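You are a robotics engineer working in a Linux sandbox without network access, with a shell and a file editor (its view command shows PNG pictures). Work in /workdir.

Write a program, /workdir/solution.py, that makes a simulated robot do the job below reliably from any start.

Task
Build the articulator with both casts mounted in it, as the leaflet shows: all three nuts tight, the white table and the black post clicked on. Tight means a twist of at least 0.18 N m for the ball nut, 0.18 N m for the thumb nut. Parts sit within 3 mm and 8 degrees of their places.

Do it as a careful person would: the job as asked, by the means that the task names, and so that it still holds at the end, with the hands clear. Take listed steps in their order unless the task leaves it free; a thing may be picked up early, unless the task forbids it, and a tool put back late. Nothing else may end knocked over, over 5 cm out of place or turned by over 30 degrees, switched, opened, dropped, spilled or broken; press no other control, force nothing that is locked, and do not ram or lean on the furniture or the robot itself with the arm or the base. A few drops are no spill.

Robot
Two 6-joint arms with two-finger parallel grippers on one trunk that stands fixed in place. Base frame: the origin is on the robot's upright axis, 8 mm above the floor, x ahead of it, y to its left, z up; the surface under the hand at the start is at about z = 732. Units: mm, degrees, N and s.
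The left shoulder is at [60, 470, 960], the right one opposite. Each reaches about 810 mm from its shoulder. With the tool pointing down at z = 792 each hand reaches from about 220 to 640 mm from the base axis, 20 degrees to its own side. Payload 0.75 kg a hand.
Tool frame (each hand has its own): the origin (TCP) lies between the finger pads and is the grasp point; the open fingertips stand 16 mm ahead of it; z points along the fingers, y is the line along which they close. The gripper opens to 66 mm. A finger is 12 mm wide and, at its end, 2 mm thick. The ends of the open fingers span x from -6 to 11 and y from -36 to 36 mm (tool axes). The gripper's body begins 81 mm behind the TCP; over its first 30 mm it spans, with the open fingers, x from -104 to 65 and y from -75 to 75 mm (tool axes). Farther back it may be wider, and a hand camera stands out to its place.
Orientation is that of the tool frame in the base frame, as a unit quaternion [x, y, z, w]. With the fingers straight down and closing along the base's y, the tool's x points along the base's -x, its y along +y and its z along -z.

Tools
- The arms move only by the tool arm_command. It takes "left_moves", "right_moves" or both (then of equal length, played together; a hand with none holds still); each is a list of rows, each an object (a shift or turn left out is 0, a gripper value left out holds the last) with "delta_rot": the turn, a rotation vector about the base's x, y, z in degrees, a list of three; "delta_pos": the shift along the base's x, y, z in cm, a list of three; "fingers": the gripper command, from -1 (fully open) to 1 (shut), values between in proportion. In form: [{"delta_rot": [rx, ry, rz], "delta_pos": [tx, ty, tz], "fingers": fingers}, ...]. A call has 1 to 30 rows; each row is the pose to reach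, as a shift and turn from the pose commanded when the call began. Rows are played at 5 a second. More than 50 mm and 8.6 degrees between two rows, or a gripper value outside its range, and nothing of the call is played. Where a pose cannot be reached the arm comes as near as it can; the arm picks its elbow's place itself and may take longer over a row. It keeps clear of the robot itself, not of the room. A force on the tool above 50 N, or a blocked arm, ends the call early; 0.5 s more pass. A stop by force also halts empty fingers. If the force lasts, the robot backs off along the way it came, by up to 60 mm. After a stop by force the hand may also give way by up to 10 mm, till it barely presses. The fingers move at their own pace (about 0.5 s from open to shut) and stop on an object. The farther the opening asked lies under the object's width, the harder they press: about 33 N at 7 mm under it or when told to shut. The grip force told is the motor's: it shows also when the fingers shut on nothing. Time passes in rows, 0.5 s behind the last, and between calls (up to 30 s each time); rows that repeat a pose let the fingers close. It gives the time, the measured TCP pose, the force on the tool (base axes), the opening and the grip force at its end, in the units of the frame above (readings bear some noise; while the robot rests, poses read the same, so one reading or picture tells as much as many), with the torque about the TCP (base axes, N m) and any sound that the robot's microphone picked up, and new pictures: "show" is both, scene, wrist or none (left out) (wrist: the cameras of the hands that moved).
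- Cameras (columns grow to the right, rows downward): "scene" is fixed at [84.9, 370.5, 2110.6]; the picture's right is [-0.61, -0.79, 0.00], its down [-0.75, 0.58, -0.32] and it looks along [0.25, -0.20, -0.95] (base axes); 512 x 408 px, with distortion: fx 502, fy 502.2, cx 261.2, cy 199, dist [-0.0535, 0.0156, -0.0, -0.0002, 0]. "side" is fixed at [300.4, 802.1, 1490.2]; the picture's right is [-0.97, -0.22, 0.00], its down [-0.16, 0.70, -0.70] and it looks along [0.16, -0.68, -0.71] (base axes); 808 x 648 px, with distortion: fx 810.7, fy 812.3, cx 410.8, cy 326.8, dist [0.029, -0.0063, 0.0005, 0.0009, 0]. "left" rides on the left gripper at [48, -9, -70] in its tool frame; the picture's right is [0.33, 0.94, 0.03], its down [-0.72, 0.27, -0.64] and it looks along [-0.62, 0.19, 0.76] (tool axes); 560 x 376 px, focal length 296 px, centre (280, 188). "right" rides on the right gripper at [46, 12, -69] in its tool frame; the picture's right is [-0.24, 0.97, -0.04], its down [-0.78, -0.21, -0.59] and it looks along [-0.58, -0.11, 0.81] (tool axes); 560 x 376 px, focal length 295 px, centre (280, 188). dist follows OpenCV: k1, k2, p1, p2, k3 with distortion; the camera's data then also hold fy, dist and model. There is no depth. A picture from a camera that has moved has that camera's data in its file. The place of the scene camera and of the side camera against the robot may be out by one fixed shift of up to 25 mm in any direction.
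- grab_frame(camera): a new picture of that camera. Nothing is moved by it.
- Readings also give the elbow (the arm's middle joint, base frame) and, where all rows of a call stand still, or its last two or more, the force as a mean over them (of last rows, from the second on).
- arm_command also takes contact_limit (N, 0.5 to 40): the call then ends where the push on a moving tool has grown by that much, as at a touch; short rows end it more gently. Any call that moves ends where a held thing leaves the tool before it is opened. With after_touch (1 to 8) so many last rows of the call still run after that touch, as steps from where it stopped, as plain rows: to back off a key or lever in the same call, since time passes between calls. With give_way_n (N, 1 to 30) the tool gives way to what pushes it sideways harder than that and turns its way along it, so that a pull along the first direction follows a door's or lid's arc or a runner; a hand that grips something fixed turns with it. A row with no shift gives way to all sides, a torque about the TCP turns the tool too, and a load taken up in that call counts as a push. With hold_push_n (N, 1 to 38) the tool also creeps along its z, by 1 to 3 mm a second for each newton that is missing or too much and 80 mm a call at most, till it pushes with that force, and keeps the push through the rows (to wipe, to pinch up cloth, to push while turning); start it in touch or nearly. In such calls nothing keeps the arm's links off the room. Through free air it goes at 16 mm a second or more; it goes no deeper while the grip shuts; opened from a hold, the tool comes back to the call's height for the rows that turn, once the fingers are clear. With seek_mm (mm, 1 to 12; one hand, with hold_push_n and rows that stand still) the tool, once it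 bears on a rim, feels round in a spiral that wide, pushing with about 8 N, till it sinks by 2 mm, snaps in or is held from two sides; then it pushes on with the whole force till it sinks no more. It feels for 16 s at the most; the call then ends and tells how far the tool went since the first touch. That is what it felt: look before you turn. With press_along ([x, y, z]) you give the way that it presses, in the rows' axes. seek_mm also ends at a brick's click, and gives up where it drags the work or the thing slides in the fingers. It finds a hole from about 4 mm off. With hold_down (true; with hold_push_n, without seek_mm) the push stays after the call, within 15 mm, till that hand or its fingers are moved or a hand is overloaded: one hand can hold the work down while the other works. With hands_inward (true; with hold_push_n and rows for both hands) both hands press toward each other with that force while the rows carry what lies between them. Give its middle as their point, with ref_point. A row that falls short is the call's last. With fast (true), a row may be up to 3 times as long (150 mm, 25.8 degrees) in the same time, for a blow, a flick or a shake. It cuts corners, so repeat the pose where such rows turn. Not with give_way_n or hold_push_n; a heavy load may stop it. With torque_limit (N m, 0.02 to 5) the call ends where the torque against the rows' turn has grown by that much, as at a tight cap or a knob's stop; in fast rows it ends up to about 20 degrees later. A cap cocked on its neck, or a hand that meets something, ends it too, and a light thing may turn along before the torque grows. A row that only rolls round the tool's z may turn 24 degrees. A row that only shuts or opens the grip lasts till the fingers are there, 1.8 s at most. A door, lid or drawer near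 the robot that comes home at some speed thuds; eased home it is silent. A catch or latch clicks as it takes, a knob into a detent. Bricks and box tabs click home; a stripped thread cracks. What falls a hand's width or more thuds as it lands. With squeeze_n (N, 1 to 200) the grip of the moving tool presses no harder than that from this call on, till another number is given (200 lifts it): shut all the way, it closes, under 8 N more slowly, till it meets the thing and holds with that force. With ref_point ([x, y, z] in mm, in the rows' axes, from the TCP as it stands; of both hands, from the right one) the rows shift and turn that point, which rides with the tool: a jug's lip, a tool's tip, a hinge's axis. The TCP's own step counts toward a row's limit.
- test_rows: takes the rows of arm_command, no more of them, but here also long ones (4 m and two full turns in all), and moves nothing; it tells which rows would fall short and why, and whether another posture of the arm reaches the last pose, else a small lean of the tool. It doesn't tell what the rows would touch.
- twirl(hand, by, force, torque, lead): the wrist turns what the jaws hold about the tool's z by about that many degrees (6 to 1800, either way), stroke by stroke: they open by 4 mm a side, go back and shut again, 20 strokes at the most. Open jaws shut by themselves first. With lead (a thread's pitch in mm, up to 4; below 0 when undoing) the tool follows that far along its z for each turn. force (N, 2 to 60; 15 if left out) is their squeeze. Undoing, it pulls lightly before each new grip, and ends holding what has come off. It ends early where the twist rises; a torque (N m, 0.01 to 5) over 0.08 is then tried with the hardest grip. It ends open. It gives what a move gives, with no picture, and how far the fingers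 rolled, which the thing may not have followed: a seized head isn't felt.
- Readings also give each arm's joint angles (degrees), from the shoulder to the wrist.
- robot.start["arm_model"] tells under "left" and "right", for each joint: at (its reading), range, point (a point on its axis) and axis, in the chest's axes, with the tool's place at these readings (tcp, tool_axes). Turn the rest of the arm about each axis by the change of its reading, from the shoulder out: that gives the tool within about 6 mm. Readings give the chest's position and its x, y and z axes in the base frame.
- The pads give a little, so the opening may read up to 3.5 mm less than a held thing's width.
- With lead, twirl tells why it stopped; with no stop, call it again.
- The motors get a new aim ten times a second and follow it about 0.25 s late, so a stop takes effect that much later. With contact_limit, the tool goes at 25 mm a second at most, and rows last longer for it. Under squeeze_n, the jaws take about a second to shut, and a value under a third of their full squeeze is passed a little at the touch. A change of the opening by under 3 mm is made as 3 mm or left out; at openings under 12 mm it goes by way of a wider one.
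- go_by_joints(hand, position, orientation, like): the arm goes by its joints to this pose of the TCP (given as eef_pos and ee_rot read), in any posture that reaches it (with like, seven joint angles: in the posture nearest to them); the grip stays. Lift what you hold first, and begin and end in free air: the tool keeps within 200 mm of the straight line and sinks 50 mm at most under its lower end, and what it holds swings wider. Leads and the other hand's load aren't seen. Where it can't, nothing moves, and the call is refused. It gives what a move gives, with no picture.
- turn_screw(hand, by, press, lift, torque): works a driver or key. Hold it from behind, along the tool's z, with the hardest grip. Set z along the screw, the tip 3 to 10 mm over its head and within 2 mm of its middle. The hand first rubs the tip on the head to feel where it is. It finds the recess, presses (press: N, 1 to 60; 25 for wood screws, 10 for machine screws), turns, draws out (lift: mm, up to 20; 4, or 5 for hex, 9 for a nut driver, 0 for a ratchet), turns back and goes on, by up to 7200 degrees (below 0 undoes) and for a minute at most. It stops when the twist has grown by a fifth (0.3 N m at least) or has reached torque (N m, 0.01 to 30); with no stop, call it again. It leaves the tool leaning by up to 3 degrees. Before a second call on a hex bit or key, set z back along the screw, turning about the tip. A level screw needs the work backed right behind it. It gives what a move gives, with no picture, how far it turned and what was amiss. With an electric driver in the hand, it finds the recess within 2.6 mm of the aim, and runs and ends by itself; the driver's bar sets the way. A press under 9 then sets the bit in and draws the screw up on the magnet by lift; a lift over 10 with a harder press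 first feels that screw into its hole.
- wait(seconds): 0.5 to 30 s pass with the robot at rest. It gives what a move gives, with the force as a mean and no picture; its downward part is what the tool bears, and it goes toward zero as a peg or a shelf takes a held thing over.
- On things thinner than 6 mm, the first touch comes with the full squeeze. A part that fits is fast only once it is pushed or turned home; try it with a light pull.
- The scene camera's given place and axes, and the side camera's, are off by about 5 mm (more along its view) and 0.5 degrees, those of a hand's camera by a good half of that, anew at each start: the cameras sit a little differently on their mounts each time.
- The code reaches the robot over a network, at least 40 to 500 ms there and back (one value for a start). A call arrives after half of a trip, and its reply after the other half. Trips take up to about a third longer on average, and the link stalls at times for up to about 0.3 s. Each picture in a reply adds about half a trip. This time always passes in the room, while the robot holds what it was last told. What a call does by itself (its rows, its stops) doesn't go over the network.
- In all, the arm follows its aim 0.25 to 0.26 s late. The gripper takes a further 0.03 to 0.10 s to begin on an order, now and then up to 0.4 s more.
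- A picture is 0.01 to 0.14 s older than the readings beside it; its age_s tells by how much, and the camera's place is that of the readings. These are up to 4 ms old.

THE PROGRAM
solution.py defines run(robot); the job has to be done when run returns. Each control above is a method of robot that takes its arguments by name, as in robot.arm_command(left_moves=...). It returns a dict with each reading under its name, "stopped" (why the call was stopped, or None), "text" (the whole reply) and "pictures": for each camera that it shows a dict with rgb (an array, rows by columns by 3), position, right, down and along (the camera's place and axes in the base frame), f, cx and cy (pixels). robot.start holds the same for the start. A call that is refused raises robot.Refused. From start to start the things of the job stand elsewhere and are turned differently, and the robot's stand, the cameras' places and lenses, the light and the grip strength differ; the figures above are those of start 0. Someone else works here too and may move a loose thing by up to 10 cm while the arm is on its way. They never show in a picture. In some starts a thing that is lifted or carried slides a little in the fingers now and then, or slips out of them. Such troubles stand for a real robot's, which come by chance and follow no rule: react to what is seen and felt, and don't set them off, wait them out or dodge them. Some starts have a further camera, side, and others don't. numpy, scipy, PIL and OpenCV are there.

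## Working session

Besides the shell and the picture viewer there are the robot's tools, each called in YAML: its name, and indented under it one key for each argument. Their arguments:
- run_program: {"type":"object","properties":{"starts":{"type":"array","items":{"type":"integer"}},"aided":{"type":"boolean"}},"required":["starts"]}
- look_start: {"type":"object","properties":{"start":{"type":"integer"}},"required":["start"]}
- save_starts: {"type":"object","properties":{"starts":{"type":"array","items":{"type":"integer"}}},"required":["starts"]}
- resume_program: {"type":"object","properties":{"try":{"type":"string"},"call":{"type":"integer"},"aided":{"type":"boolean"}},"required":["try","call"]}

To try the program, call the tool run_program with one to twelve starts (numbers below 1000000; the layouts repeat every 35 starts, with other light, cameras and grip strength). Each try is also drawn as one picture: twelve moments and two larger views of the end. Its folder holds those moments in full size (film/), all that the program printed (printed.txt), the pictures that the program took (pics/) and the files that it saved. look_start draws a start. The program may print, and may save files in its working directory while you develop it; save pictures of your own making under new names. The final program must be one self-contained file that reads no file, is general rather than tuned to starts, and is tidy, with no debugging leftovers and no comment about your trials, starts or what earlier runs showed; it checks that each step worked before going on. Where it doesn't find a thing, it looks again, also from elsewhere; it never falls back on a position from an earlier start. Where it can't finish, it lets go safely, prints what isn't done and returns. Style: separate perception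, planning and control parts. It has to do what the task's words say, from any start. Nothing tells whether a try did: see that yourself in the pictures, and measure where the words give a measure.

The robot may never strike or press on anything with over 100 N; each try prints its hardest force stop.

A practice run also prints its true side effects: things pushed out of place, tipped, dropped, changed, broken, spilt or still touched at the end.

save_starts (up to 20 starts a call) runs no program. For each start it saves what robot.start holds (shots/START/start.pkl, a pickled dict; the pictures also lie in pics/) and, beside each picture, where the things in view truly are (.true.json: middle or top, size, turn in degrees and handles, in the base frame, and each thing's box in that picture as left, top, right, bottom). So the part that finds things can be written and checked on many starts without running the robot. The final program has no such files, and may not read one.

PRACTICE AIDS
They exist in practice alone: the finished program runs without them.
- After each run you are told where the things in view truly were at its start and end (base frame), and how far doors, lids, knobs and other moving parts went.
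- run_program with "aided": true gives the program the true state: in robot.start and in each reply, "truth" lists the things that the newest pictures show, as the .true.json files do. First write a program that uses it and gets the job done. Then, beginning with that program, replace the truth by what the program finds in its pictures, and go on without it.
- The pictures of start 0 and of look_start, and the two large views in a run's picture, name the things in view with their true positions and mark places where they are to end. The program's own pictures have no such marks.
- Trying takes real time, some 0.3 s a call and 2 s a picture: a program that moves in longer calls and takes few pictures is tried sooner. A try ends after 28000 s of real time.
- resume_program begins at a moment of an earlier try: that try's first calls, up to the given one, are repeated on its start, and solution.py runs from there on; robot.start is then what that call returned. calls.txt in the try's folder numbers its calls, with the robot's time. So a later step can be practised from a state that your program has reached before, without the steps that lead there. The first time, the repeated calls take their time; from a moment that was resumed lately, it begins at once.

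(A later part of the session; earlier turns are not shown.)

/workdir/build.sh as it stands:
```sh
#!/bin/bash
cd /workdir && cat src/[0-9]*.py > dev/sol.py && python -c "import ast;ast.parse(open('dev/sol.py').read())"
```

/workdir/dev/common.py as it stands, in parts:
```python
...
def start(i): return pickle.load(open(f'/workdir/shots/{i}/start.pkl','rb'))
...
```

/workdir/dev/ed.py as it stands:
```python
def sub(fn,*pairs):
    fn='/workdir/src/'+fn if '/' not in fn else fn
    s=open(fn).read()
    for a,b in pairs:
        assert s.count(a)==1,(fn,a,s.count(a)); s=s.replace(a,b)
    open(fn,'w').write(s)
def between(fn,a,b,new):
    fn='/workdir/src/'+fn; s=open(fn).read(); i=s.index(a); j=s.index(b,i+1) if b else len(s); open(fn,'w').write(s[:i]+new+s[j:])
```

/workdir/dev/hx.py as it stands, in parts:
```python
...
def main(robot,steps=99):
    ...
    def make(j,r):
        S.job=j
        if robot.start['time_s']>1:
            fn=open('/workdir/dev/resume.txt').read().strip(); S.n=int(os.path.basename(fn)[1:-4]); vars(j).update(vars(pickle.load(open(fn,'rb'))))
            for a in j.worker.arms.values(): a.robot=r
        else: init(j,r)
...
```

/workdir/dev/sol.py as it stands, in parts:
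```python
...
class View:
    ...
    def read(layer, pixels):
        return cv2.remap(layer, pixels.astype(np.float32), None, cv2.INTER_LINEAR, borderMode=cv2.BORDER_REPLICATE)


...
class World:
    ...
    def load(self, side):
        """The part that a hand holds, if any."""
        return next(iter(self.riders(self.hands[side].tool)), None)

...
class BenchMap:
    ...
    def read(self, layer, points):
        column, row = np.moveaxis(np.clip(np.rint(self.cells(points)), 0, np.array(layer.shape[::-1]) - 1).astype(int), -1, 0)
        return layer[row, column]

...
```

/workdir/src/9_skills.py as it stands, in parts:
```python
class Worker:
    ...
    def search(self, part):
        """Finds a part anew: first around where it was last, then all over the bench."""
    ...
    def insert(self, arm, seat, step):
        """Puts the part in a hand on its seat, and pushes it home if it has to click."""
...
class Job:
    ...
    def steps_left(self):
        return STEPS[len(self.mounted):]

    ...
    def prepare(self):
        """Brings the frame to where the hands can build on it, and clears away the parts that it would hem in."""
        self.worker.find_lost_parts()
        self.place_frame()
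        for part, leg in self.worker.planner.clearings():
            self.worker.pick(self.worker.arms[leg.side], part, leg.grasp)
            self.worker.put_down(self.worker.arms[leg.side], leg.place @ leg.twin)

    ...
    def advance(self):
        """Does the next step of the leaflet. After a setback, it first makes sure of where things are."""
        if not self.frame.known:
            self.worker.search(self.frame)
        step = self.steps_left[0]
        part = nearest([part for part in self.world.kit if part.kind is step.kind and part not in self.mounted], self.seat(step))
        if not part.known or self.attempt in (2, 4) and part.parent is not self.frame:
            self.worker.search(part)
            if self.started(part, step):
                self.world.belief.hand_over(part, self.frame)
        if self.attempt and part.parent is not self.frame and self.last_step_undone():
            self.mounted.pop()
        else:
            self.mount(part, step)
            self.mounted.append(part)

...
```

```bash
cd /workdir && python - <<'EOF'
import sys; sys.path.insert(0,'/workdir/dev')
from ed import *
sub('9_skills.py',('''        step = self.steps_left[0]
''','''        if self.attempt and not self.mounted:
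            self.prepare()
        step = self.steps_left[0]
'''))
EOF
./build.sh && cd dev && export OPENBLAS_NUM_THREADS=1 && (timeout 550 python mock.py 11 > /tmp/a.txt 2>&1 &  (cat tf.py | head -40; ls -d ../runs/040*; ) > /tmp/b.txt 2>&1; wait; tail -n 12 /tmp/a.txt | cut -c1-200; cut -c1-260 /tmp/b.txt)
```

```text
The articulator is built.
ok 328 0
from sol import *
import common,glob,pickle,time,sys
from common import grid,save
np.set_printoptions(precision=1,suppress=True,linewidth=250)
KIND={'articulator frame':FRAME,'upper arm':ARM,'cross bar':CROSS_BAR,'black mounting plate':BLACK_PLATE,'red mounting plate':RED_PLATE,'wax bite':WAX,'yellow mounted cast':YELLOW_CAST,'blue mounted cast':BLUE_CAST,'pin table':TABLE,'thumb nut':THUMB_NUT,'ball
import copyreg,sol
def kind_of(n): return next(k for k in KIT if k.name==n)
def shape_of(n): return kind_of(n).shape
sol.kind_of=kind_of; sol.shape_of=shape_of; kind_of.__module__=shape_of.__module__='sol'
copyreg.pickle(Kind,lambda k:(kind_of,(k.name,))); copyreg.pickle(Shape,lambda s:(shape_of,(next(k.name for k in KIT if k.shape is s),)))
STARTS=[2,3,5,7,9,12,19,20,21,25,28,31]
def load(i,run="*",n=22):
    st,L=pickle.load(open(sorted(glob.glob(f'/workdir/runs/{run}_start{i}/survey.pkl'))[-1],'rb'))
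    return st,[Shot(h,View(p),q,w,o) for h,p,q,w,o in L[:n]]
def errors(W,T):
    o=[]; A=np.array([carry(W.sized(p.place()),p.shape.centre) for p in W.parts if p.kind is not STAND]); B=np.array([min((t['centre'] for t in T),key=lambda t:np.linalg.norm(t-c)) for c in A]); g=np.linalg.norm(A-B-np.median(A-B,0),axis=1)<8; A,B=A[g],B[g]; R
    for p in W.kit:
        if not p.parent: o.append(f'MISSING {p.kind.name}'); continue
        if p.kind is STAND: continue
        P=G@p.place(); c=carry(W.sized(P),p.shape.centre); t=min((t for t in T if KIND[t['name']] is p.kind),key=lambda t:np.linalg.norm(t['centre']-c))
        d=c-t['centre']; dy=wrap(heading(P[:3,2])-t['yaw']) if p.kind is POST else wrap(heading(P[:3,0])-t['yaw'],p.kind.period) if p.kind.period else 0
        tl=angle_between(P[:3,2],UP)-t.get('tilt',0)
        if np.linalg.norm(d)>2.5 or abs(dy)>4 or abs(tl)>4: o.append(f'{p.kind.name} {d} {dy:.0f} {tl:.0f}')
    return o
def det(i):
    st,shots=load(i); W=World(st); F=Finder(W)
    for s in shots: W.see_fingers(s)
    F.learn_bench_colour(shots); F.find_kit(shots); return W,F,shots
if __name__=='__main__':
  for i in [int(a) for a in sys.argv[1:]] or STARTS:
    t=time.time(); W,F,shots=det(i); print(i,round(time.time()-t),round(W.scale,3),errors(W,common.truth(i%35)),np.array([getattr(p,'ev',0) for p in W.kit]),flush=True)
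def crops(W,shots,c,parts=(),r=45,k=2):
    o=[]
    for s in shots:
        h=W.recall(s); p=carry(invert(h.camera.place()),np.array(c,float)); u=s.view.project(p)
        if p[2]<30 or not s.view.contains(u) or hidden(p[None],h.finger_screens())[0]: continue
        im=cv2.resize(cv2.getRectSubPix(s.view.image.astype(np.uint8),(2*r,2*r),tuple(u)),None,fx=k,fy=k,interpolation=cv2.INTER_CUBIC)
        for q in parts:
            if q.parent:
                for v in ((Contour(s.view,q.shape,W.belief.relation(h.camera,q)[0],W.scale).pixels-u+r)*k).astype(int):
../runs/040_start126
../runs/040_start131
../runs/040_start132
../runs/040_start135
../runs/040_start136
../runs/040_start137
../runs/040_start138
../runs/040_start139
```

```bash
cd /workdir/dev && export OPENBLAS_NUM_THREADS=1 && (timeout 570 python tf.py 126 131 132 135 136 137 138 139 128 129 > /tmp/a.txt 2>&1 &  timeout 570 python tf.py 2 3 5 7 9 12 19 20 21 25 > /tmp/b.txt 2>&1; wait; cat /tmp/a.txt /tmp/b.txt | sed 's/\[0 0 0.*//' | cut -c1-200)
```

```text
126 73 1.001 ['[ 0.8  1.4 -0.4]'] 
131 77 1.022 ['[ 4.4 -2.5 -0.1]'] 
132 78 0.964 ['[ 4.4 -2.4  0.1]'] 
135 99 0.957 ['[ 6.2 -4.3  0.6]'] 
136 117 0.962 ['[5.8 0.4 0.2]'] 
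137 92 1.006 ['[-1.1 -0.4  0.8]'] 
2 84 0.956 ['[ 3.2 -0.7 -1. ]'] 
3 76 1.027 ['[ 1.1 -2.8 -1.4]', 'black post [-0.1  0.  -0.6] -92 0'] 
5 88 1.014 ['[ 2.8 -1.3 -0.4]'] 
7 80 1.03 ['[-4.9  3.1  0. ]'] 
9 81 1.008 ['[ 9.  -1.9 -1.6]'] 
12 77 0.985 ['[9.4 4.4 0.9]'] 
```

run_program:
  starts: [135,137,138,126,151,157,143,155]
  aided: true

```text
start 135: the program ran to its end; ended at 1818 s after 654 calls; force stops 0; side effects: none; picture: runs/041_start135/film.png
truly, at the start (base frame, mm): articulator frame middle [432.0, 63.0, 796.0], turned -29.0 degrees; column middle [575.0, 370.0, 779.0], turned 96.0 degrees; column middle [288.0, 34.0, 779.0], turned 177.0 degrees; cross bar middle [551.0, 248.0, 768.0], turned 80.0 degrees; black mounting plate middle [243.0, -297.0, 755.0], turned -51.0 degrees; yellow mounted cast middle [416.0, -187.0, 765.0], turned -55.0 degrees; wax bite middle [620.0, -243.0, 768.0], turned -25.0 degrees; blue mounted cast middle [386.0, -47.0, 768.0], turned -144.0 degrees; red mounting plate middle [574.0, -37.0, 761.0], turned 4.0 degrees; upper arm middle [475.0, 249.0, 773.0], turned 129.0 degrees; incisal pin middle [345.0, 208.0, 810.0], turned -98.0 degrees; ball nut middle [482.0, 422.0, 760.0], turned 69.0 degrees; ball nut middle [313.0, -67.0, 760.0], turned -12.0 degrees; pin table middle [328.0, 449.0, 754.0], turned 30.0 degrees; thumb nut middle [344.0, 62.0, 755.0], turned 20.0 degrees; prop post middle [581.0, 106.0, 754.0], turned 35.0 degrees
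truly, at the end (base frame, mm): articulator frame middle [319.0, -11.0, 796.0], turned 105.0 degrees; column middle [254.0, 25.0, 794.0], turned 33.0 degrees; column middle [280.0, -73.0, 794.0], turned -91.0 degrees; cross bar middle [267.0, -24.0, 830.0], turned -75.0 degrees; black mounting plate middle [317.0, -11.0, 770.0], turned -76.0 degrees; yellow mounted cast middle [317.0, -11.0, 789.0], turned 105.0 degrees; wax bite middle [317.0, -11.0, 808.0], turned 104.0 degrees; blue mounted cast middle [317.0, -11.0, 829.0], turned 103.0 degrees; red mounting plate middle [317.0, -11.0, 857.0], turned 103.0 degrees; upper arm middle [316.0, -11.0, 863.0], turned 105.0 degrees; incisal pin middle [367.0, 3.0, 828.0], turned 62.0 degrees; ball nut middle [254.0, 25.0, 847.0], turned 62.0 degrees; ball nut middle [280.0, -74.0, 847.0], turned 97.0 degrees; pin table middle [367.0, 2.0, 769.0], turned -96.0 degrees; thumb nut middle [317.0, -11.0, 869.0], turned 45.0 degrees; prop post middle [267.0, -25.0, 880.0], turned -38.0 degrees
Setback: the left arm was stopped: stopped in row 5 (left hand): the held thing left the tool; the commanded pose is now the measured one.
Setback: the white table has been moved.
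The articulator is built.

start 137: the program ran to its end; ended at 1642 s after 613 calls; force stops 0; side effects: none; picture: runs/041_start137/film.png
truly, at the start (base frame, mm): articulator frame middle [331.0, -8.0, 786.0], turned -178.0 degrees; column middle [335.0, 253.0, 779.0], turned 132.0 degrees; column middle [297.0, -207.0, 769.0], turned 77.0 degrees; cross bar middle [553.0, 214.0, 756.0], turned -41.0 degrees; black mounting plate middle [298.0, -127.0, 744.0], turned -47.0 degrees; yellow mounted cast middle [517.0, -256.0, 754.0], turned -160.0 degrees; wax bite middle [403.0, -271.0, 757.0], turned -51.0 degrees; blue mounted cast middle [276.0, -374.0, 757.0], turned -6.0 degrees; red mounting plate middle [451.0, -167.0, 750.0], turned 62.0 degrees; upper arm middle [446.0, 170.0, 761.0], turned 80.0 degrees; incisal pin middle [321.0, 133.0, 801.0], turned -96.0 degrees; ball nut middle [244.0, 148.0, 749.0], turned -154.0 degrees; ball nut middle [442.0, -13.0, 749.0], turned 0.0 degrees; pin table middle [510.0, 355.0, 743.0], turned -160.0 degrees; thumb nut middle [231.0, -30.0, 743.0], turned -10.0 degrees; prop post middle [381.0, 336.0, 743.0], turned 147.0 degrees
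truly, at the end (base frame, mm): articulator frame middle [342.0, -21.0, 786.0], turned 15.0 degrees; column middle [379.0, 48.0, 785.0], turned 74.0 degrees; column middle [275.0, 21.0, 785.0], turned 122.0 degrees; cross bar middle [327.0, 34.0, 822.0], turned -165.0 degrees; black mounting plate middle [341.0, -18.0, 759.0], turned 14.0 degrees; yellow mounted cast middle [341.0, -18.0, 780.0], turned 14.0 degrees; wax bite middle [341.0, -18.0, 799.0], turned 13.0 degrees; blue mounted cast middle [341.0, -19.0, 822.0], turned 12.0 degrees; red mounting plate middle [341.0, -19.0, 851.0], turned -167.0 degrees; upper arm middle [341.0, -18.0, 857.0], turned 15.0 degrees; incisal pin middle [355.0, -72.0, 820.0], turned 6.0 degrees; ball nut middle [379.0, 48.0, 840.0], turned 63.0 degrees; pin table middle [355.0, -71.0, 758.0], turned 105.0 degrees; thumb nut middle [341.0, -19.0, 864.0], turned -129.0 degrees; prop post middle [327.0, 34.0, 875.0], turned 41.0 degrees; bite rest middle [393.0, -277.0, 744.0], turned -53.0 degrees
Setback: the white table has been moved.
The articulator is built.

start 138: the program ran to its end; ended at 1959 s after 752 calls; force stops 0; side effects: none; picture: runs/041_start138/film.png
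truly, at the start (base frame, mm): articulator frame middle [425.0, -101.0, 797.0], turned 138.0 degrees; column middle [554.0, 287.0, 780.0], turned 50.0 degrees; column middle [609.0, 249.0, 780.0], turned -122.0 degrees; cross bar middle [555.0, 205.0, 770.0], turned 95.0 degrees; black mounting plate middle [583.0, 9.0, 756.0], turned -133.0 degrees; yellow mounted cast middle [501.0, -472.0, 766.0], turned -83.0 degrees; wax bite middle [619.0, -223.0, 768.0], turned -58.0 degrees; blue mounted cast middle [603.0, -393.0, 769.0], turned 48.0 degrees; red mounting plate middle [446.0, -357.0, 762.0], turned 160.0 degrees; upper arm middle [473.0, 183.0, 775.0], turned 173.0 degrees; incisal pin middle [379.0, 76.0, 811.0], turned -77.0 degrees; ball nut middle [377.0, 313.0, 761.0], turned 47.0 degrees; ball nut middle [281.0, 98.0, 761.0], turned -7.0 degrees; pin table middle [538.0, 83.0, 755.0], turned 176.0 degrees; thumb nut middle [484.0, 38.0, 756.0], turned -176.0 degrees; prop post middle [328.0, 281.0, 755.0], turned 170.0 degrees
truly, at the end (base frame, mm): articulator frame middle [395.0, -73.0, 797.0], turned 103.0 degrees; column middle [331.0, -34.0, 795.0], turned -148.0 degrees; column middle [353.0, -135.0, 795.0], turned -91.0 degrees; cross bar middle [342.0, -85.0, 832.0], turned 102.0 degrees; black mounting plate middle [393.0, -74.0, 771.0], turned -78.0 degrees; yellow mounted cast middle [393.0, -74.0, 791.0], turned 103.0 degrees; wax bite middle [393.0, -74.0, 810.0], turned 101.0 degrees; blue mounted cast middle [393.0, -74.0, 831.0], turned 101.0 degrees; red mounting plate middle [394.0, -74.0, 860.0], turned -78.0 degrees; upper arm middle [393.0, -73.0, 865.0], turned 102.0 degrees; incisal pin middle [446.0, -62.0, 830.0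], turned -136.0 degrees; ball nut middle [330.0, -34.0, 849.0], turned 55.0 degrees; ball nut middle [353.0, -135.0, 849.0], turned 50.0 degrees; pin table middle [444.0, -62.0, 770.0], turned -155.0 degrees; thumb nut middle [394.0, -74.0, 872.0], turned -80.0 degrees; prop post middle [342.0, -85.0, 882.0], turned -16.0 degrees
The articulator is built.

start 126: the program ran to its end; ended at 2035 s after 763 calls; force stops 0; side effects: none; picture: runs/041_start126/film.png
truly, at the start (base frame, mm): articulator frame middle [439.0, -8.0, 781.0], turned 174.0 degrees; column middle [440.0, 351.0, 764.0], turned 107.0 degrees; column middle [328.0, -32.0, 764.0], turned -35.0 degrees; cross bar middle [663.0, 150.0, 751.0], turned 76.0 degrees; black mounting plate middle [457.0, -418.0, 739.0], turned -35.0 degrees; yellow mounted cast middle [498.0, -241.0, 750.0], turned 18.0 degrees; wax bite middle [372.0, -299.0, 752.0], turned 170.0 degrees; blue mounted cast middle [557.0, -143.0, 753.0], turned -148.0 degrees; red mounting plate middle [628.0, -294.0, 745.0], turned -27.0 degrees; upper arm middle [546.0, 175.0, 756.0], turned 170.0 degrees; incisal pin middle [415.0, 109.0, 796.0], turned -95.0 degrees; ball nut middle [358.0, 320.0, 744.0], turned 169.0 degrees; ball nut middle [635.0, 313.0, 744.0], turned 99.0 degrees; pin table middle [492.0, 320.0, 738.0], turned -17.0 degrees; thumb nut middle [412.0, 271.0, 748.0], turned -116.0 degrees; prop post middle [618.0, -66.0, 738.0], turned 22.0 degrees
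truly, at the end (base frame, mm): articulator frame middle [389.0, -120.0, 781.0], turned -180.0 degrees; column middle [336.0, -177.0, 780.0], turned -172.0 degrees; column middle [443.0, -176.0, 780.0], turned -158.0 degrees; cross bar middle [390.0, -176.0, 817.0], turned 0.0 degrees; black mounting plate middle [389.0, -122.0, 755.0], turned 0.0 degrees; yellow mounted cast middle [389.0, -122.0, 775.0], turned 180.0 degrees; wax bite middle [389.0, -122.0, 794.0], turned 179.0 degrees; blue mounted cast middle [389.0, -122.0, 816.0], turned 178.0 degrees; red mounting plate middle [390.0, -122.0, 846.0], turned 177.0 degrees; upper arm middle [390.0, -122.0, 852.0], turned 180.0 degrees; incisal pin middle [390.0, -68.0, 815.0], turned 31.0 degrees; ball nut middle [443.0, -176.0, 835.0], turned -32.0 degrees; ball nut middle [336.0, -176.0, 835.0], turned -54.0 degrees; pin table middle [389.0, -68.0, 754.0], turned -122.0 degrees; thumb nut middle [390.0, -122.0, 858.0], turned -99.0 degrees; prop post middle [390.0, -176.0, 869.0], turned -134.0 degrees
Setback: the ball nut has been moved.
The articulator is built.

start 151: the program ran to its end; ended at 1480 s after 599 calls; force stops 0; side effects: none; picture: runs/041_start151/film.png
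truly, at the start (base frame, mm): articulator frame middle [356.0, -32.0, 786.0], turned 83.0 degrees; column middle [550.0, 391.0, 769.0], turned -157.0 degrees; column middle [453.0, 117.0, 769.0], turned -100.0 degrees; cross bar middle [540.0, 278.0, 758.0], turned 107.0 degrees; black mounting plate middle [212.0, -263.0, 744.0], turned 97.0 degrees; yellow mounted cast middle [533.0, -325.0, 754.0], turned -161.0 degrees; wax bite middle [333.0, -234.0, 757.0], turned -119.0 degrees; blue mounted cast middle [487.0, -38.0, 757.0], turned 45.0 degrees; red mounting plate middle [408.0, -270.0, 750.0], turned -147.0 degrees; upper arm middle [444.0, 237.0, 763.0], turned 52.0 degrees; incisal pin middle [310.0, 184.0, 800.0], turned -95.0 degrees; ball nut middle [263.0, 109.0, 749.0], turned -63.0 degrees; ball nut middle [442.0, 74.0, 749.0], turned 148.0 degrees; pin table middle [342.0, 444.0, 743.0], turned 38.0 degrees; thumb nut middle [416.0, 153.0, 743.0], turned -87.0 degrees; prop post middle [212.0, -13.0, 743.0], turned -38.0 degrees
truly, at the end (base frame, mm): articulator frame middle [330.0, 17.0, 786.0], turned 43.0 degrees; column middle [331.0, 95.0, 784.0], turned -99.0 degrees; column middle [253.0, 21.0, 784.0], turned -72.0 degrees; cross bar middle [291.0, 58.0, 822.0], turned 43.0 degrees; black mounting plate middle [329.0, 19.0, 759.0], turned 43.0 degrees; yellow mounted cast middle [329.0, 19.0, 779.0], turned 42.0 degrees; wax bite middle [328.0, 19.0, 799.0], turned 41.0 degrees; blue mounted cast middle [329.0, 19.0, 821.0], turned 41.0 degrees; red mounting plate middle [329.0, 19.0, 851.0], turned 42.0 degrees; upper arm middle [329.0, 19.0, 856.0], turned 44.0 degrees; incisal pin middle [367.0, -21.0, 820.0], turned -63.0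 degrees; ball nut middle [253.0, 22.0, 840.0], turned 171.0 degrees; ball nut middle [330.0, 95.0, 840.0], turned 30.0 degrees; pin table middle [366.0, -21.0, 758.0], turned -83.0 degrees; thumb nut middle [329.0, 19.0, 863.0], turned -178.0 degrees; prop post middle [292.0, 58.0, 874.0], turned 54.0 degrees
The articulator is built.

start 157: the program ran to its end; ended at 1888 s after 759 calls; force stops 0; side effects: none; picture: runs/041_start157/film.png
truly, at the start (base frame, mm): articulator frame middle [385.0, -113.0, 786.0], turned 20.0 degrees; column middle [382.0, 248.0, 769.0], turned 110.0 degrees; column middle [565.0, 61.0, 769.0], turned 102.0 degrees; cross bar middle [564.0, 170.0, 758.0], turned -88.0 degrees; black mounting plate middle [355.0, -482.0, 744.0], turned 177.0 degrees; yellow mounted cast middle [564.0, -348.0, 754.0], turned 103.0 degrees; wax bite middle [351.0, -291.0, 757.0], turned -67.0 degrees; blue mounted cast middle [524.0, -21.0, 757.0], turned 53.0 degrees; red mounting plate middle [481.0, -333.0, 750.0], turned 20.0 degrees; upper arm middle [460.0, 128.0, 765.0], turned 178.0 degrees; incisal pin middle [335.0, 80.0, 801.0], turned -79.0 degrees; ball nut middle [209.0, 292.0, 749.0], turned 119.0 degrees; ball nut middle [562.0, 289.0, 749.0], turned 153.0 degrees; pin table middle [258.0, 61.0, 743.0], turned -9.0 degrees; thumb nut middle [219.0, 359.0, 743.0], turned -179.0 degrees; prop post middle [495.0, 303.0, 742.0], turned -138.0 degrees
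truly, at the end (base frame, mm): articulator frame middle [303.0, -39.0, 786.0], turned 14.0 degrees; column middle [237.0, 2.0, 784.0], turned -85.0 degrees; column middle [341.0, 29.0, 784.0], turned 72.0 degrees; cross bar middle [289.0, 16.0, 822.0], turned -165.0 degrees; black mounting plate middle [303.0, -37.0, 759.0], turned 14.0 degrees; yellow mounted cast middle [303.0, -38.0, 780.0], turned 15.0 degrees; wax bite middle [303.0, -37.0, 799.0], turned 14.0 degrees; blue mounted cast middle [303.0, -37.0, 822.0], turned 14.0 degrees; red mounting plate middle [303.0, -37.0, 851.0], turned 13.0 degrees; upper arm middle [303.0, -36.0, 857.0], turned 15.0 degrees; incisal pin middle [318.0, -89.0, 821.0], turned -165.0 degrees; ball nut middle [237.0, 3.0, 841.0], turned 123.0 degrees; ball nut middle [341.0, 30.0, 841.0], turned -77.0 degrees; pin table middle [316.0, -90.0, 758.0], turned -39.0 degrees; thumb nut middle [303.0, -37.0, 864.0], turned -163.0 degrees; prop post middle [289.0, 16.0, 875.0], turned -109.0 degrees
Setback: the ball nut has been moved.
Setback: the white table does not go in.
The articulator is built.

start 143: the program ran to its end; ended at 1826 s after 680 calls; force stops 0; side effects: none; picture: runs/041_start143/film.png
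truly, at the start (base frame, mm): articulator frame middle [450.0, -3.0, 797.0], turned -114.0 degrees; column middle [324.0, 23.0, 780.0], turned -101.0 degrees; column middle [357.0, 70.0, 780.0], turned 108.0 degrees; cross bar middle [537.0, 147.0, 766.0], turned 64.0 degrees; black mounting plate middle [307.0, -175.0, 754.0], turned -152.0 degrees; yellow mounted cast middle [269.0, -315.0, 765.0], turned 121.0 degrees; wax bite middle [359.0, -285.0, 767.0], turned -130.0 degrees; blue mounted cast middle [449.0, -345.0, 768.0], turned 20.0 degrees; red mounting plate middle [255.0, -35.0, 760.0], turned 131.0 degrees; upper arm middle [453.0, 188.0, 772.0], turned -115.0 degrees; incisal pin middle [287.0, 125.0, 812.0], turned -100.0 degrees; ball nut middle [326.0, 329.0, 759.0], turned -129.0 degrees; ball nut middle [631.0, 242.0, 759.0], turned 111.0 degrees; pin table middle [426.0, 316.0, 753.0], turned 6.0 degrees; thumb nut middle [356.0, -116.0, 753.0], turned 79.0 degrees; prop post middle [561.0, 123.0, 753.0], turned 154.0 degrees
truly, at the end (base frame, mm): articulator frame middle [398.0, -37.0, 797.0], turned 44.0 degrees; column middle [319.0, -33.0, 795.0], turned 65.0 degrees; column middle [398.0, 43.0, 795.0], turned -178.0 degrees; cross bar middle [358.0, 5.0, 834.0], turned -137.0 degrees; black mounting plate middle [397.0, -35.0, 770.0], turned 44.0 degrees; yellow mounted cast middle [397.0, -35.0, 791.0], turned 43.0 degrees; wax bite middle [397.0, -35.0, 810.0], turned 43.0 degrees; blue mounted cast middle [397.0, -35.0, 833.0], turned 43.0 degrees; red mounting plate middle [397.0, -34.0, 863.0], turned 42.0 degrees; upper arm middle [396.0, -34.0, 869.0], turned 44.0 degrees; incisal pin middle [436.0, -75.0, 832.0], turned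 -90.0 degrees; ball nut middle [319.0, -33.0, 852.0], turned 105.0 degrees; ball nut middle [397.0, 43.0, 852.0], turned 100.0 degrees; pin table middle [435.0, -75.0, 769.0], turned 36.0 degrees; thumb nut middle [397.0, -34.0, 876.0], turned -97.0 degrees; prop post middle [358.0, 5.0, 887.0], turned 17.0 degrees
The articulator is built.

start 155: the program ran to its end; ended at 1916 s after 660 calls; force stops 0; side effects: none; picture: runs/041_start155/film.png
truly, at the start (base frame, mm): articulator frame middle [469.0, -5.0, 790.0], turned -96.0 degrees; column middle [367.0, 407.0, 772.0], turned -170.0 degrees; column middle [626.0, 174.0, 772.0], turned 24.0 degrees; cross bar middle [604.0, 264.0, 759.0], turned 115.0 degrees; black mounting plate middle [425.0, -277.0, 747.0], turned -142.0 degrees; yellow mounted cast middle [644.0, -299.0, 758.0], turned -163.0 degrees; wax bite middle [401.0, -184.0, 759.0], turned -101.0 degrees; blue mounted cast middle [724.0, -207.0, 761.0], turned -84.0 degrees; red mounting plate middle [597.0, 27.0, 753.0], turned 155.0 degrees; upper arm middle [496.0, 229.0, 772.0], turned -168.0 degrees; incisal pin middle [391.0, 195.0, 805.0], turned -91.0 degrees; ball nut middle [583.0, 133.0, 752.0], turned 10.0 degrees; ball nut middle [520.0, 362.0, 752.0], turned 78.0 degrees; pin table middle [409.0, 461.0, 746.0], turned -12.0 degrees; thumb nut middle [304.0, 146.0, 746.0], turned 16.0 degrees; prop post middle [289.0, 281.0, 746.0], turned 156.0 degrees
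truly, at the end (base frame, mm): articulator frame middle [358.0, 42.0, 790.0], turned 0.0 degrees; column middle [303.0, 99.0, 788.0], turned -22.0 degrees; column middle [412.0, 100.0, 788.0], turned 25.0 degrees; cross bar middle [358.0, 99.0, 827.0], turned 0.0 degrees; black mounting plate middle [358.0, 44.0, 763.0], turned 0.0 degrees; yellow mounted cast middle [358.0, 44.0, 784.0], turned 0.0 degrees; wax bite middle [358.0, 44.0, 803.0], turned -1.0 degrees; blue mounted cast middle [358.0, 43.0, 826.0], turned -2.0 degrees; red mounting plate middle [358.0, 43.0, 857.0], turned 179.0 degrees; upper arm middle [358.0, 43.0, 863.0], turned 0.0 degrees; incisal pin middle [358.0, -13.0, 825.0], turned -149.0 degrees; ball nut middle [303.0, 99.0, 846.0], turned 164.0 degrees; ball nut middle [412.0, 100.0, 846.0], turned 127.0 degrees; pin table middle [358.0, -12.0, 762.0], turned -116.0 degrees; thumb nut middle [358.0, 43.0, 870.0], turned 48.0 degrees; prop post middle [358.0, 99.0, 881.0], turned -105.0 degrees
The articulator is built.
```

```bash
cd /workdir && cat > dev/tq.py <<'EOF'
import re,glob,sys,numpy as np
for d in sorted(sum([glob.glob(f'/workdir/runs/{p}*') for p in sys.argv[1:]],[])):
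    try: L=open(d+'/log.txt').read().split('\n')
    except Exception: continue
    out=[]; cur=None; tight=False
    for l in L+['DUMP == end t ']:
        m=re.search(r'DUMP == (.*) t ',l)
        if m:
            if cur and cur['free']: out.append(f"{cur['n'][0]} n{len(cur['free'])} free {np.median(cur['free']):.2f} -> "+' / '.join(' '.join(f'{100*t:.0f}' for t in T) for T in cur['T']))
            if cur and cur['n'] in('white table','black post'): out.append(f"{cur['n'][6:]} snaps {cur['snap']}")
            cur=dict(n=m[1],free=[],T=[],snap=0); tight=False
        if not cur: continue
        if 'snap' in l: cur['snap']+=1
        if 'crack' in l: out.append('CRACK')
        if re.search(r'\d +tighten',l): tight=True; cur['T'].append([])
        if ' shut ' in l: tight=False
        m=re.search(r'spin (\w+) (\S+) .* T(\S+) ',l)
        if m: (cur['T'][-1] if tight else cur['free']).append(float(m[3]))
    print(d.split('start')[1],' | '.join(out))
EOF
python dev/tq.py 041; OPENBLAS_NUM_THREADS=1 python dev/stats.py 041 | cut -c1-200; cat runs/041_start155/printed.txt | cut -c1-200
```

```text
126 b n9 free 0.04 -> 5 3 7 5 9 9 7 10 7 4 3 11 / 31 32 | b n8 free 0.07 -> 36 | table snaps 1 | t n7 free 0.07 -> 4 7 4 / 16 29 29 29 29 26 27 20 19 28 41 | post snaps 1
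135 b n8 free 0.03 -> 22 40 | b n7 free 0.06 -> 20 33 | table snaps 0 | table snaps 1 | t n6 free 0.02 -> 24 25 27 35 | post snaps 1
137 b n7 free 0.04 -> 24 34 | b n7 free 0.03 -> 28 34 | table snaps 0 | table snaps 1 | t n7 free 0.06 -> 7 4 3 3 2 7 2 5 3 5 4 6 / 23 24 29 34 | post snaps 1
138 b n8 free 0.04 -> 6 10 12 7 5 7 8 10 1 7 9 4 / 19 25 31 39 | b n7 free 0.03 -> 27 35 | table snaps 1 | t n9 free 0.05 -> 18 21 / 32 | post snaps 1
143 b n7 free 0.02 -> 13 16 22 31 36 | b n9 free -0.03 -> 6 4 2 5 5 6 2 2 7 3 3 3 / 4 5 7 6 5 9 5 3 7 4 3 6 / 8 2 6 7 3 2 2 4 7 3 6 7 / 3 3 9 5 5 4 6 2 6 6 7 3 / 22 27 38 | table snaps 1 | t n7 free 0.06 -> 17 23 26 32 | post snaps 1
151 b n7 free 0.04 -> 7 9 9 8 8 7 6 8 -2 1 7 0 / 38 | b n7 free 0.06 -> 36 | table snaps 1 | t n7 free 0.06 -> 46 | post snaps 1
155 b n8 free 0.06 -> 22 30 40 | b n9 free 0.05 -> 2 4 0 1 1 2 0 4 -2 1 3 5 / 10 11 22 29 39 | table snaps 1 | t n7 free 0.04 -> 30 38 | post snaps 1
157 b n9 free 0.02 -> 12 10 9 10 10 10 13 11 8 11 9 7 / 36 | b n10 free 0.04 -> 5 4 6 2 3 1 7 5 3 0 4 0 / 6 4 7 8 7 3 3 3 3 8 3 -2 / 42 | table snaps 0 | table snaps 1 | t n6 free 0.04 -> 38 | post snaps 1
The articulator is built.
numpy/_core/fromnumeric.py:3860: RuntimeWarning: Mean of empty slice.
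  return _methods._mean(a, axis=axis, dtype=dtype,
numpy/_core/_methods.py:144: RuntimeWarning: invalid value encountered in scalar divide
  ret = ret.dtype.type(ret / rcount)
Traceback (most recent call last):
  File "/workdir/dev/stats.py", line 25, in <module>
    print(f"{n:12s} n{len(F)} xy {np.median(H[:,0]):.1f} max {H[:,0].max():.1f}@{H[H[:,0].argmax(),3]:.0f} z {H[:,1].mean():.1f}±{H[:,1].std():.1f} tilt {H[:,2].max():.0f} | fin",np.median(F[:,:4],0),'dev',np.abs(F[:,:5]-np.r_[np.median(F[:,:3],0),0,0]).max(0),'bias',np.median(F[:,5:],0),'wig',','.join(r['wig']),'peck',','.join(r['peck']))
                                                              ~~~~~~~~~~^^
ValueError: zero-size array to reduction operation maximum which has no identity
```

View /workdir/runs/041_start157/film.png

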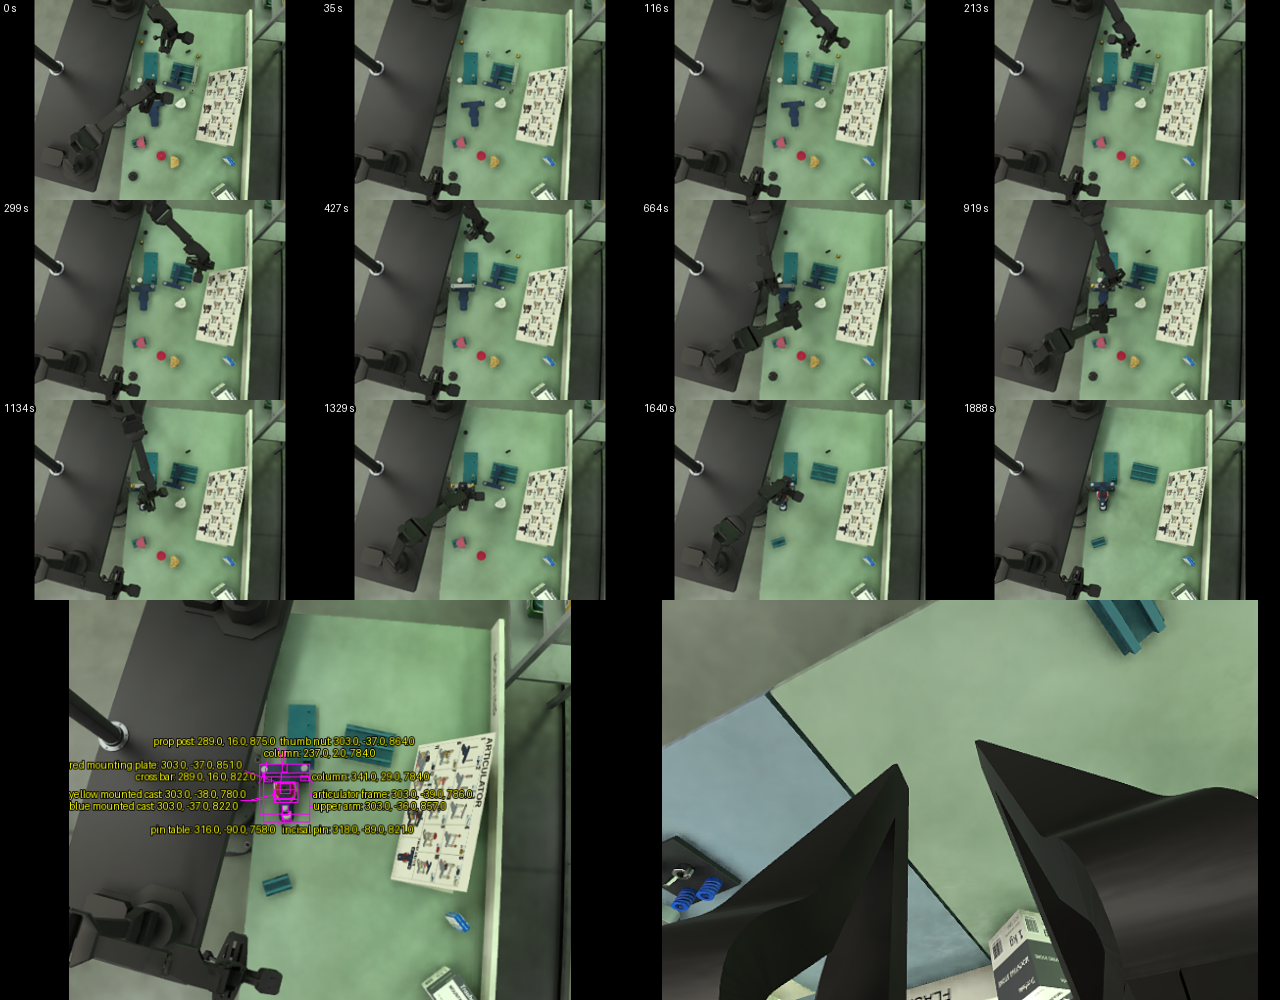

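```bash
cd /workdir && ls view | head -40 | tr '\n' ' '; ls shots | wc -l; ls shots/*/pics/000_side.png | wc -l; cat > dev/leaf.py <<'EOF'
import cv2,numpy as np,glob,sys
ims=[]
for i in range(35):
    im=cv2.imread(f'/workdir/shots/{i}/pics/000_scene.png'); k=3; im=cv2.resize(im,None,fx=k,fy=k,interpolation=cv2.INTER_CUBIC)
    lab=cv2.cvtColor(im,cv2.COLOR_BGR2LAB).astype(int); a=lab[...,1]; L=lab[...,0]
    bench=np.median(a[300:900,600:900]); m=np.uint8((a>bench+7)&(L>np.median(L[300:900,600:900])*0.95))
    m=cv2.morphologyEx(m,cv2.MORPH_OPEN,np.ones((5,5))); m=cv2.morphologyEx(m,cv2.MORPH_CLOSE,np.ones((9,9)))
    c=max(cv2.findContours(m,cv2.RETR_EXTERNAL,cv2.CHAIN_APPROX_SIMPLE)[0],key=cv2.contourArea); m[:]=0; cv2.drawContours(m,[c],0,1,-1); m=cv2.morphologyEx(m,cv2.MORPH_OPEN,np.ones((41,41)))
    c=cv2.convexHull(max(cv2.findContours(m,cv2.RETR_EXTERNAL,cv2.CHAIN_APPROX_SIMPLE)[0],key=cv2.contourArea))[:,0].astype(np.float32)
    q=np.array([c[np.argmax(c@d)] for d in ((1,-1),(1,1),(-1,1),(-1,-1))])
    w=cv2.warpPerspective(im,cv2.getPerspectiveTransform(q,np.float32([(0,0),(280,0),(280,190),(0,190)])),(280,190)); cv2.putText(w,str(i),(200,18),0,.6,(0,0,255),2); ims.append(w)
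cv2.imwrite('/workdir/view/a.png',np.vstack([np.hstack(ims[5*r:5*r+5]) for r in range(7)]))
EOF
rm -f view/a.png; python dev/leaf.py
```

```text
a.png b.png g0.png g1.png g2.png 35
35Traceback (most recent call last):
  File "/workdir/dev/leaf.py", line 9, in <module>
    c=cv2.convexHull(max(cv2.findContours(m,cv2.RETR_EXTERNAL,cv2.CHAIN_APPROX_SIMPLE)[0],key=cv2.contourArea))[:,0].astype(np.float32)
                     ~~~^^^^^^^^^^^^^^^^^^^^^^^^^^^^^^^^^^^^^^^^^^^^^^^^^^^^^^^^^^^^^^^^^^^^^^^^^^^^^^^^^^^^^^
ValueError: max() iterable argument is empty
```

View /workdir/view/a.png

```text
The path /workdir/view/a.png does not exist. Please provide a valid path.
```

```bash
cd /workdir && cat > dev/leaf.py <<'EOF'
import cv2,numpy as np,glob,sys
ims=[]
for i in map(int,sys.argv[1:]):
    im=cv2.imread(f'/workdir/shots/{i}/pics/000_scene.png')[110:320,340:470]
    w=cv2.resize(np.ascontiguousarray(np.rot90(im)),None,fx=2.2,fy=2.2,interpolation=cv2.INTER_CUBIC); cv2.putText(w,str(i),(5,18),0,.6,(0,0,255),2); ims.append(w)
cv2.imwrite('/workdir/view/a.png',np.vstack([np.hstack(ims[3*r:3*r+3]) for r in range(len(ims)//3)]))
EOF
rm -f view/a.png; python dev/leaf.py 0 3 6 9 12 15 18 21 24 27 30 33
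```

```text
(no output)
```

View /workdir/view/a.png

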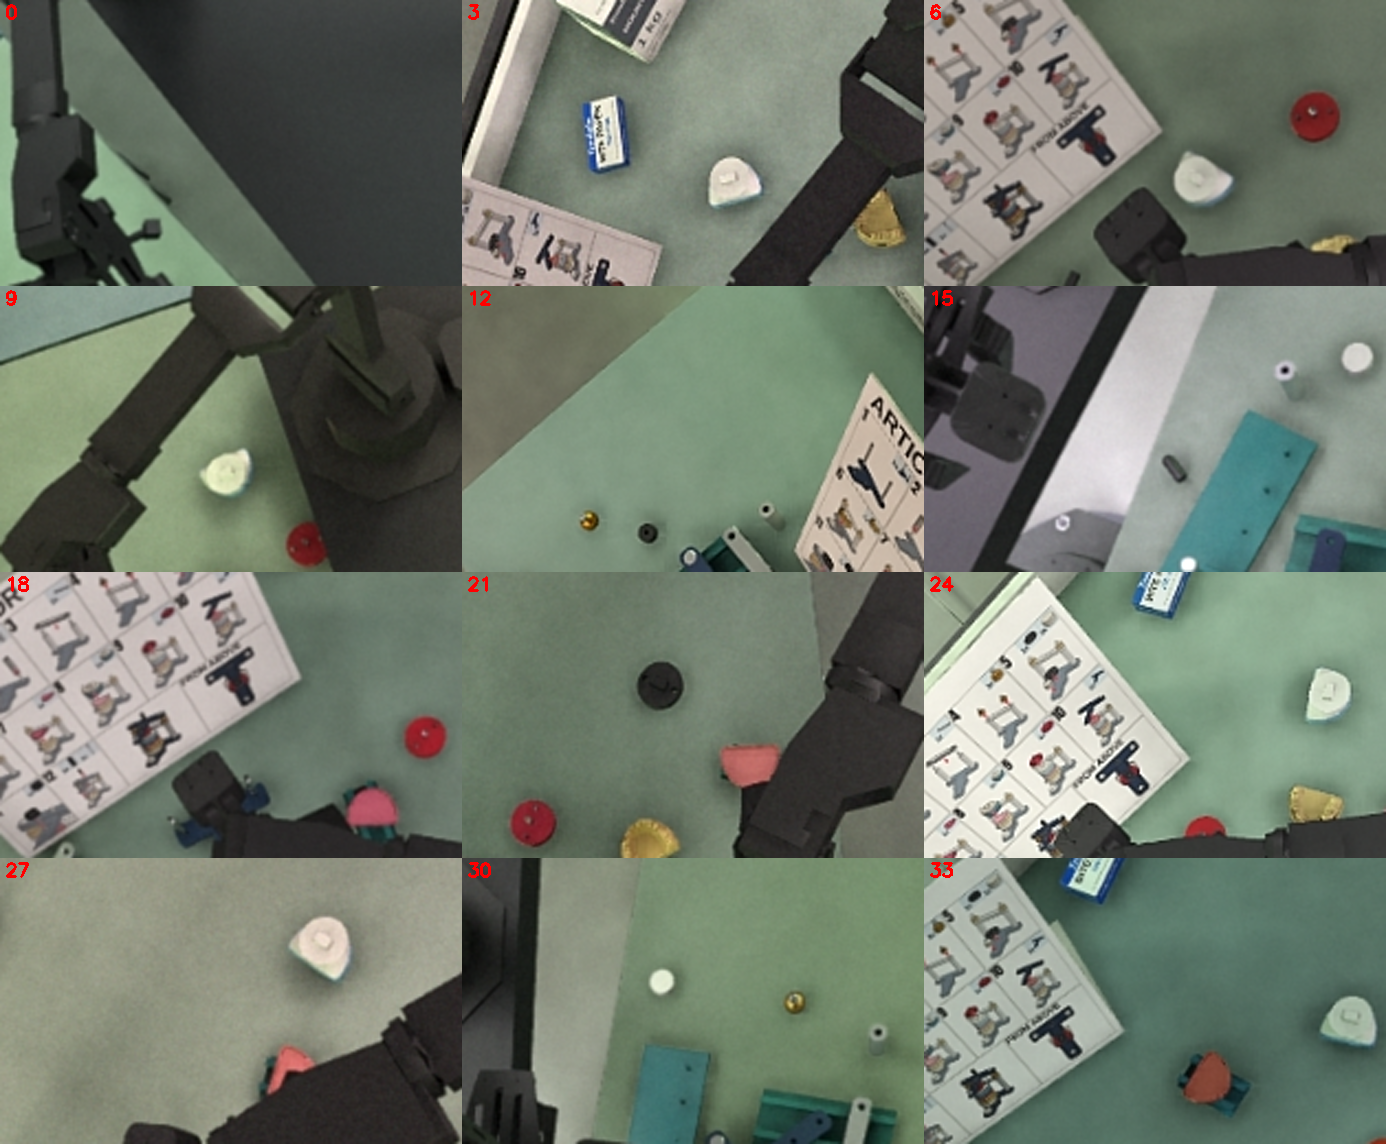

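```bash
cd /workdir && cat > dev/leaf.py <<'EOF'
import cv2,numpy as np,glob,sys,pickle
ims=[]
for i in map(int,sys.argv[1:]):
    p=pickle.load(open(f'/workdir/shots/{i}/start.pkl','rb'))['pictures']['scene']
    v,u=np.mgrid[0:210,0:340]; y=330-u*1.8; s=330-v*1.8; P=np.stack([680+s*.5,y,738+s*.866],-1)-p['position']
    c=P@np.array([p['right'],p['down'],p['along']]).T; m=(p['f']*c[...,:2]/c[...,2:]+(p['cx'],p['cy'])).astype(np.float32)
    w=cv2.remap(np.ascontiguousarray(p['rgb'][...,::-1]),m,None,cv2.INTER_CUBIC); cv2.putText(w,str(i),(5,18),0,.6,(0,0,255),2); ims.append(w)
cv2.imwrite('/workdir/view/a.png',np.vstack([np.hstack(ims[4*r:4*r+4]) for r in range(len(ims)//4)]))
EOF
rm -f view/a.png; python dev/leaf.py $(seq 0 23)
```

```text
(no output)
```

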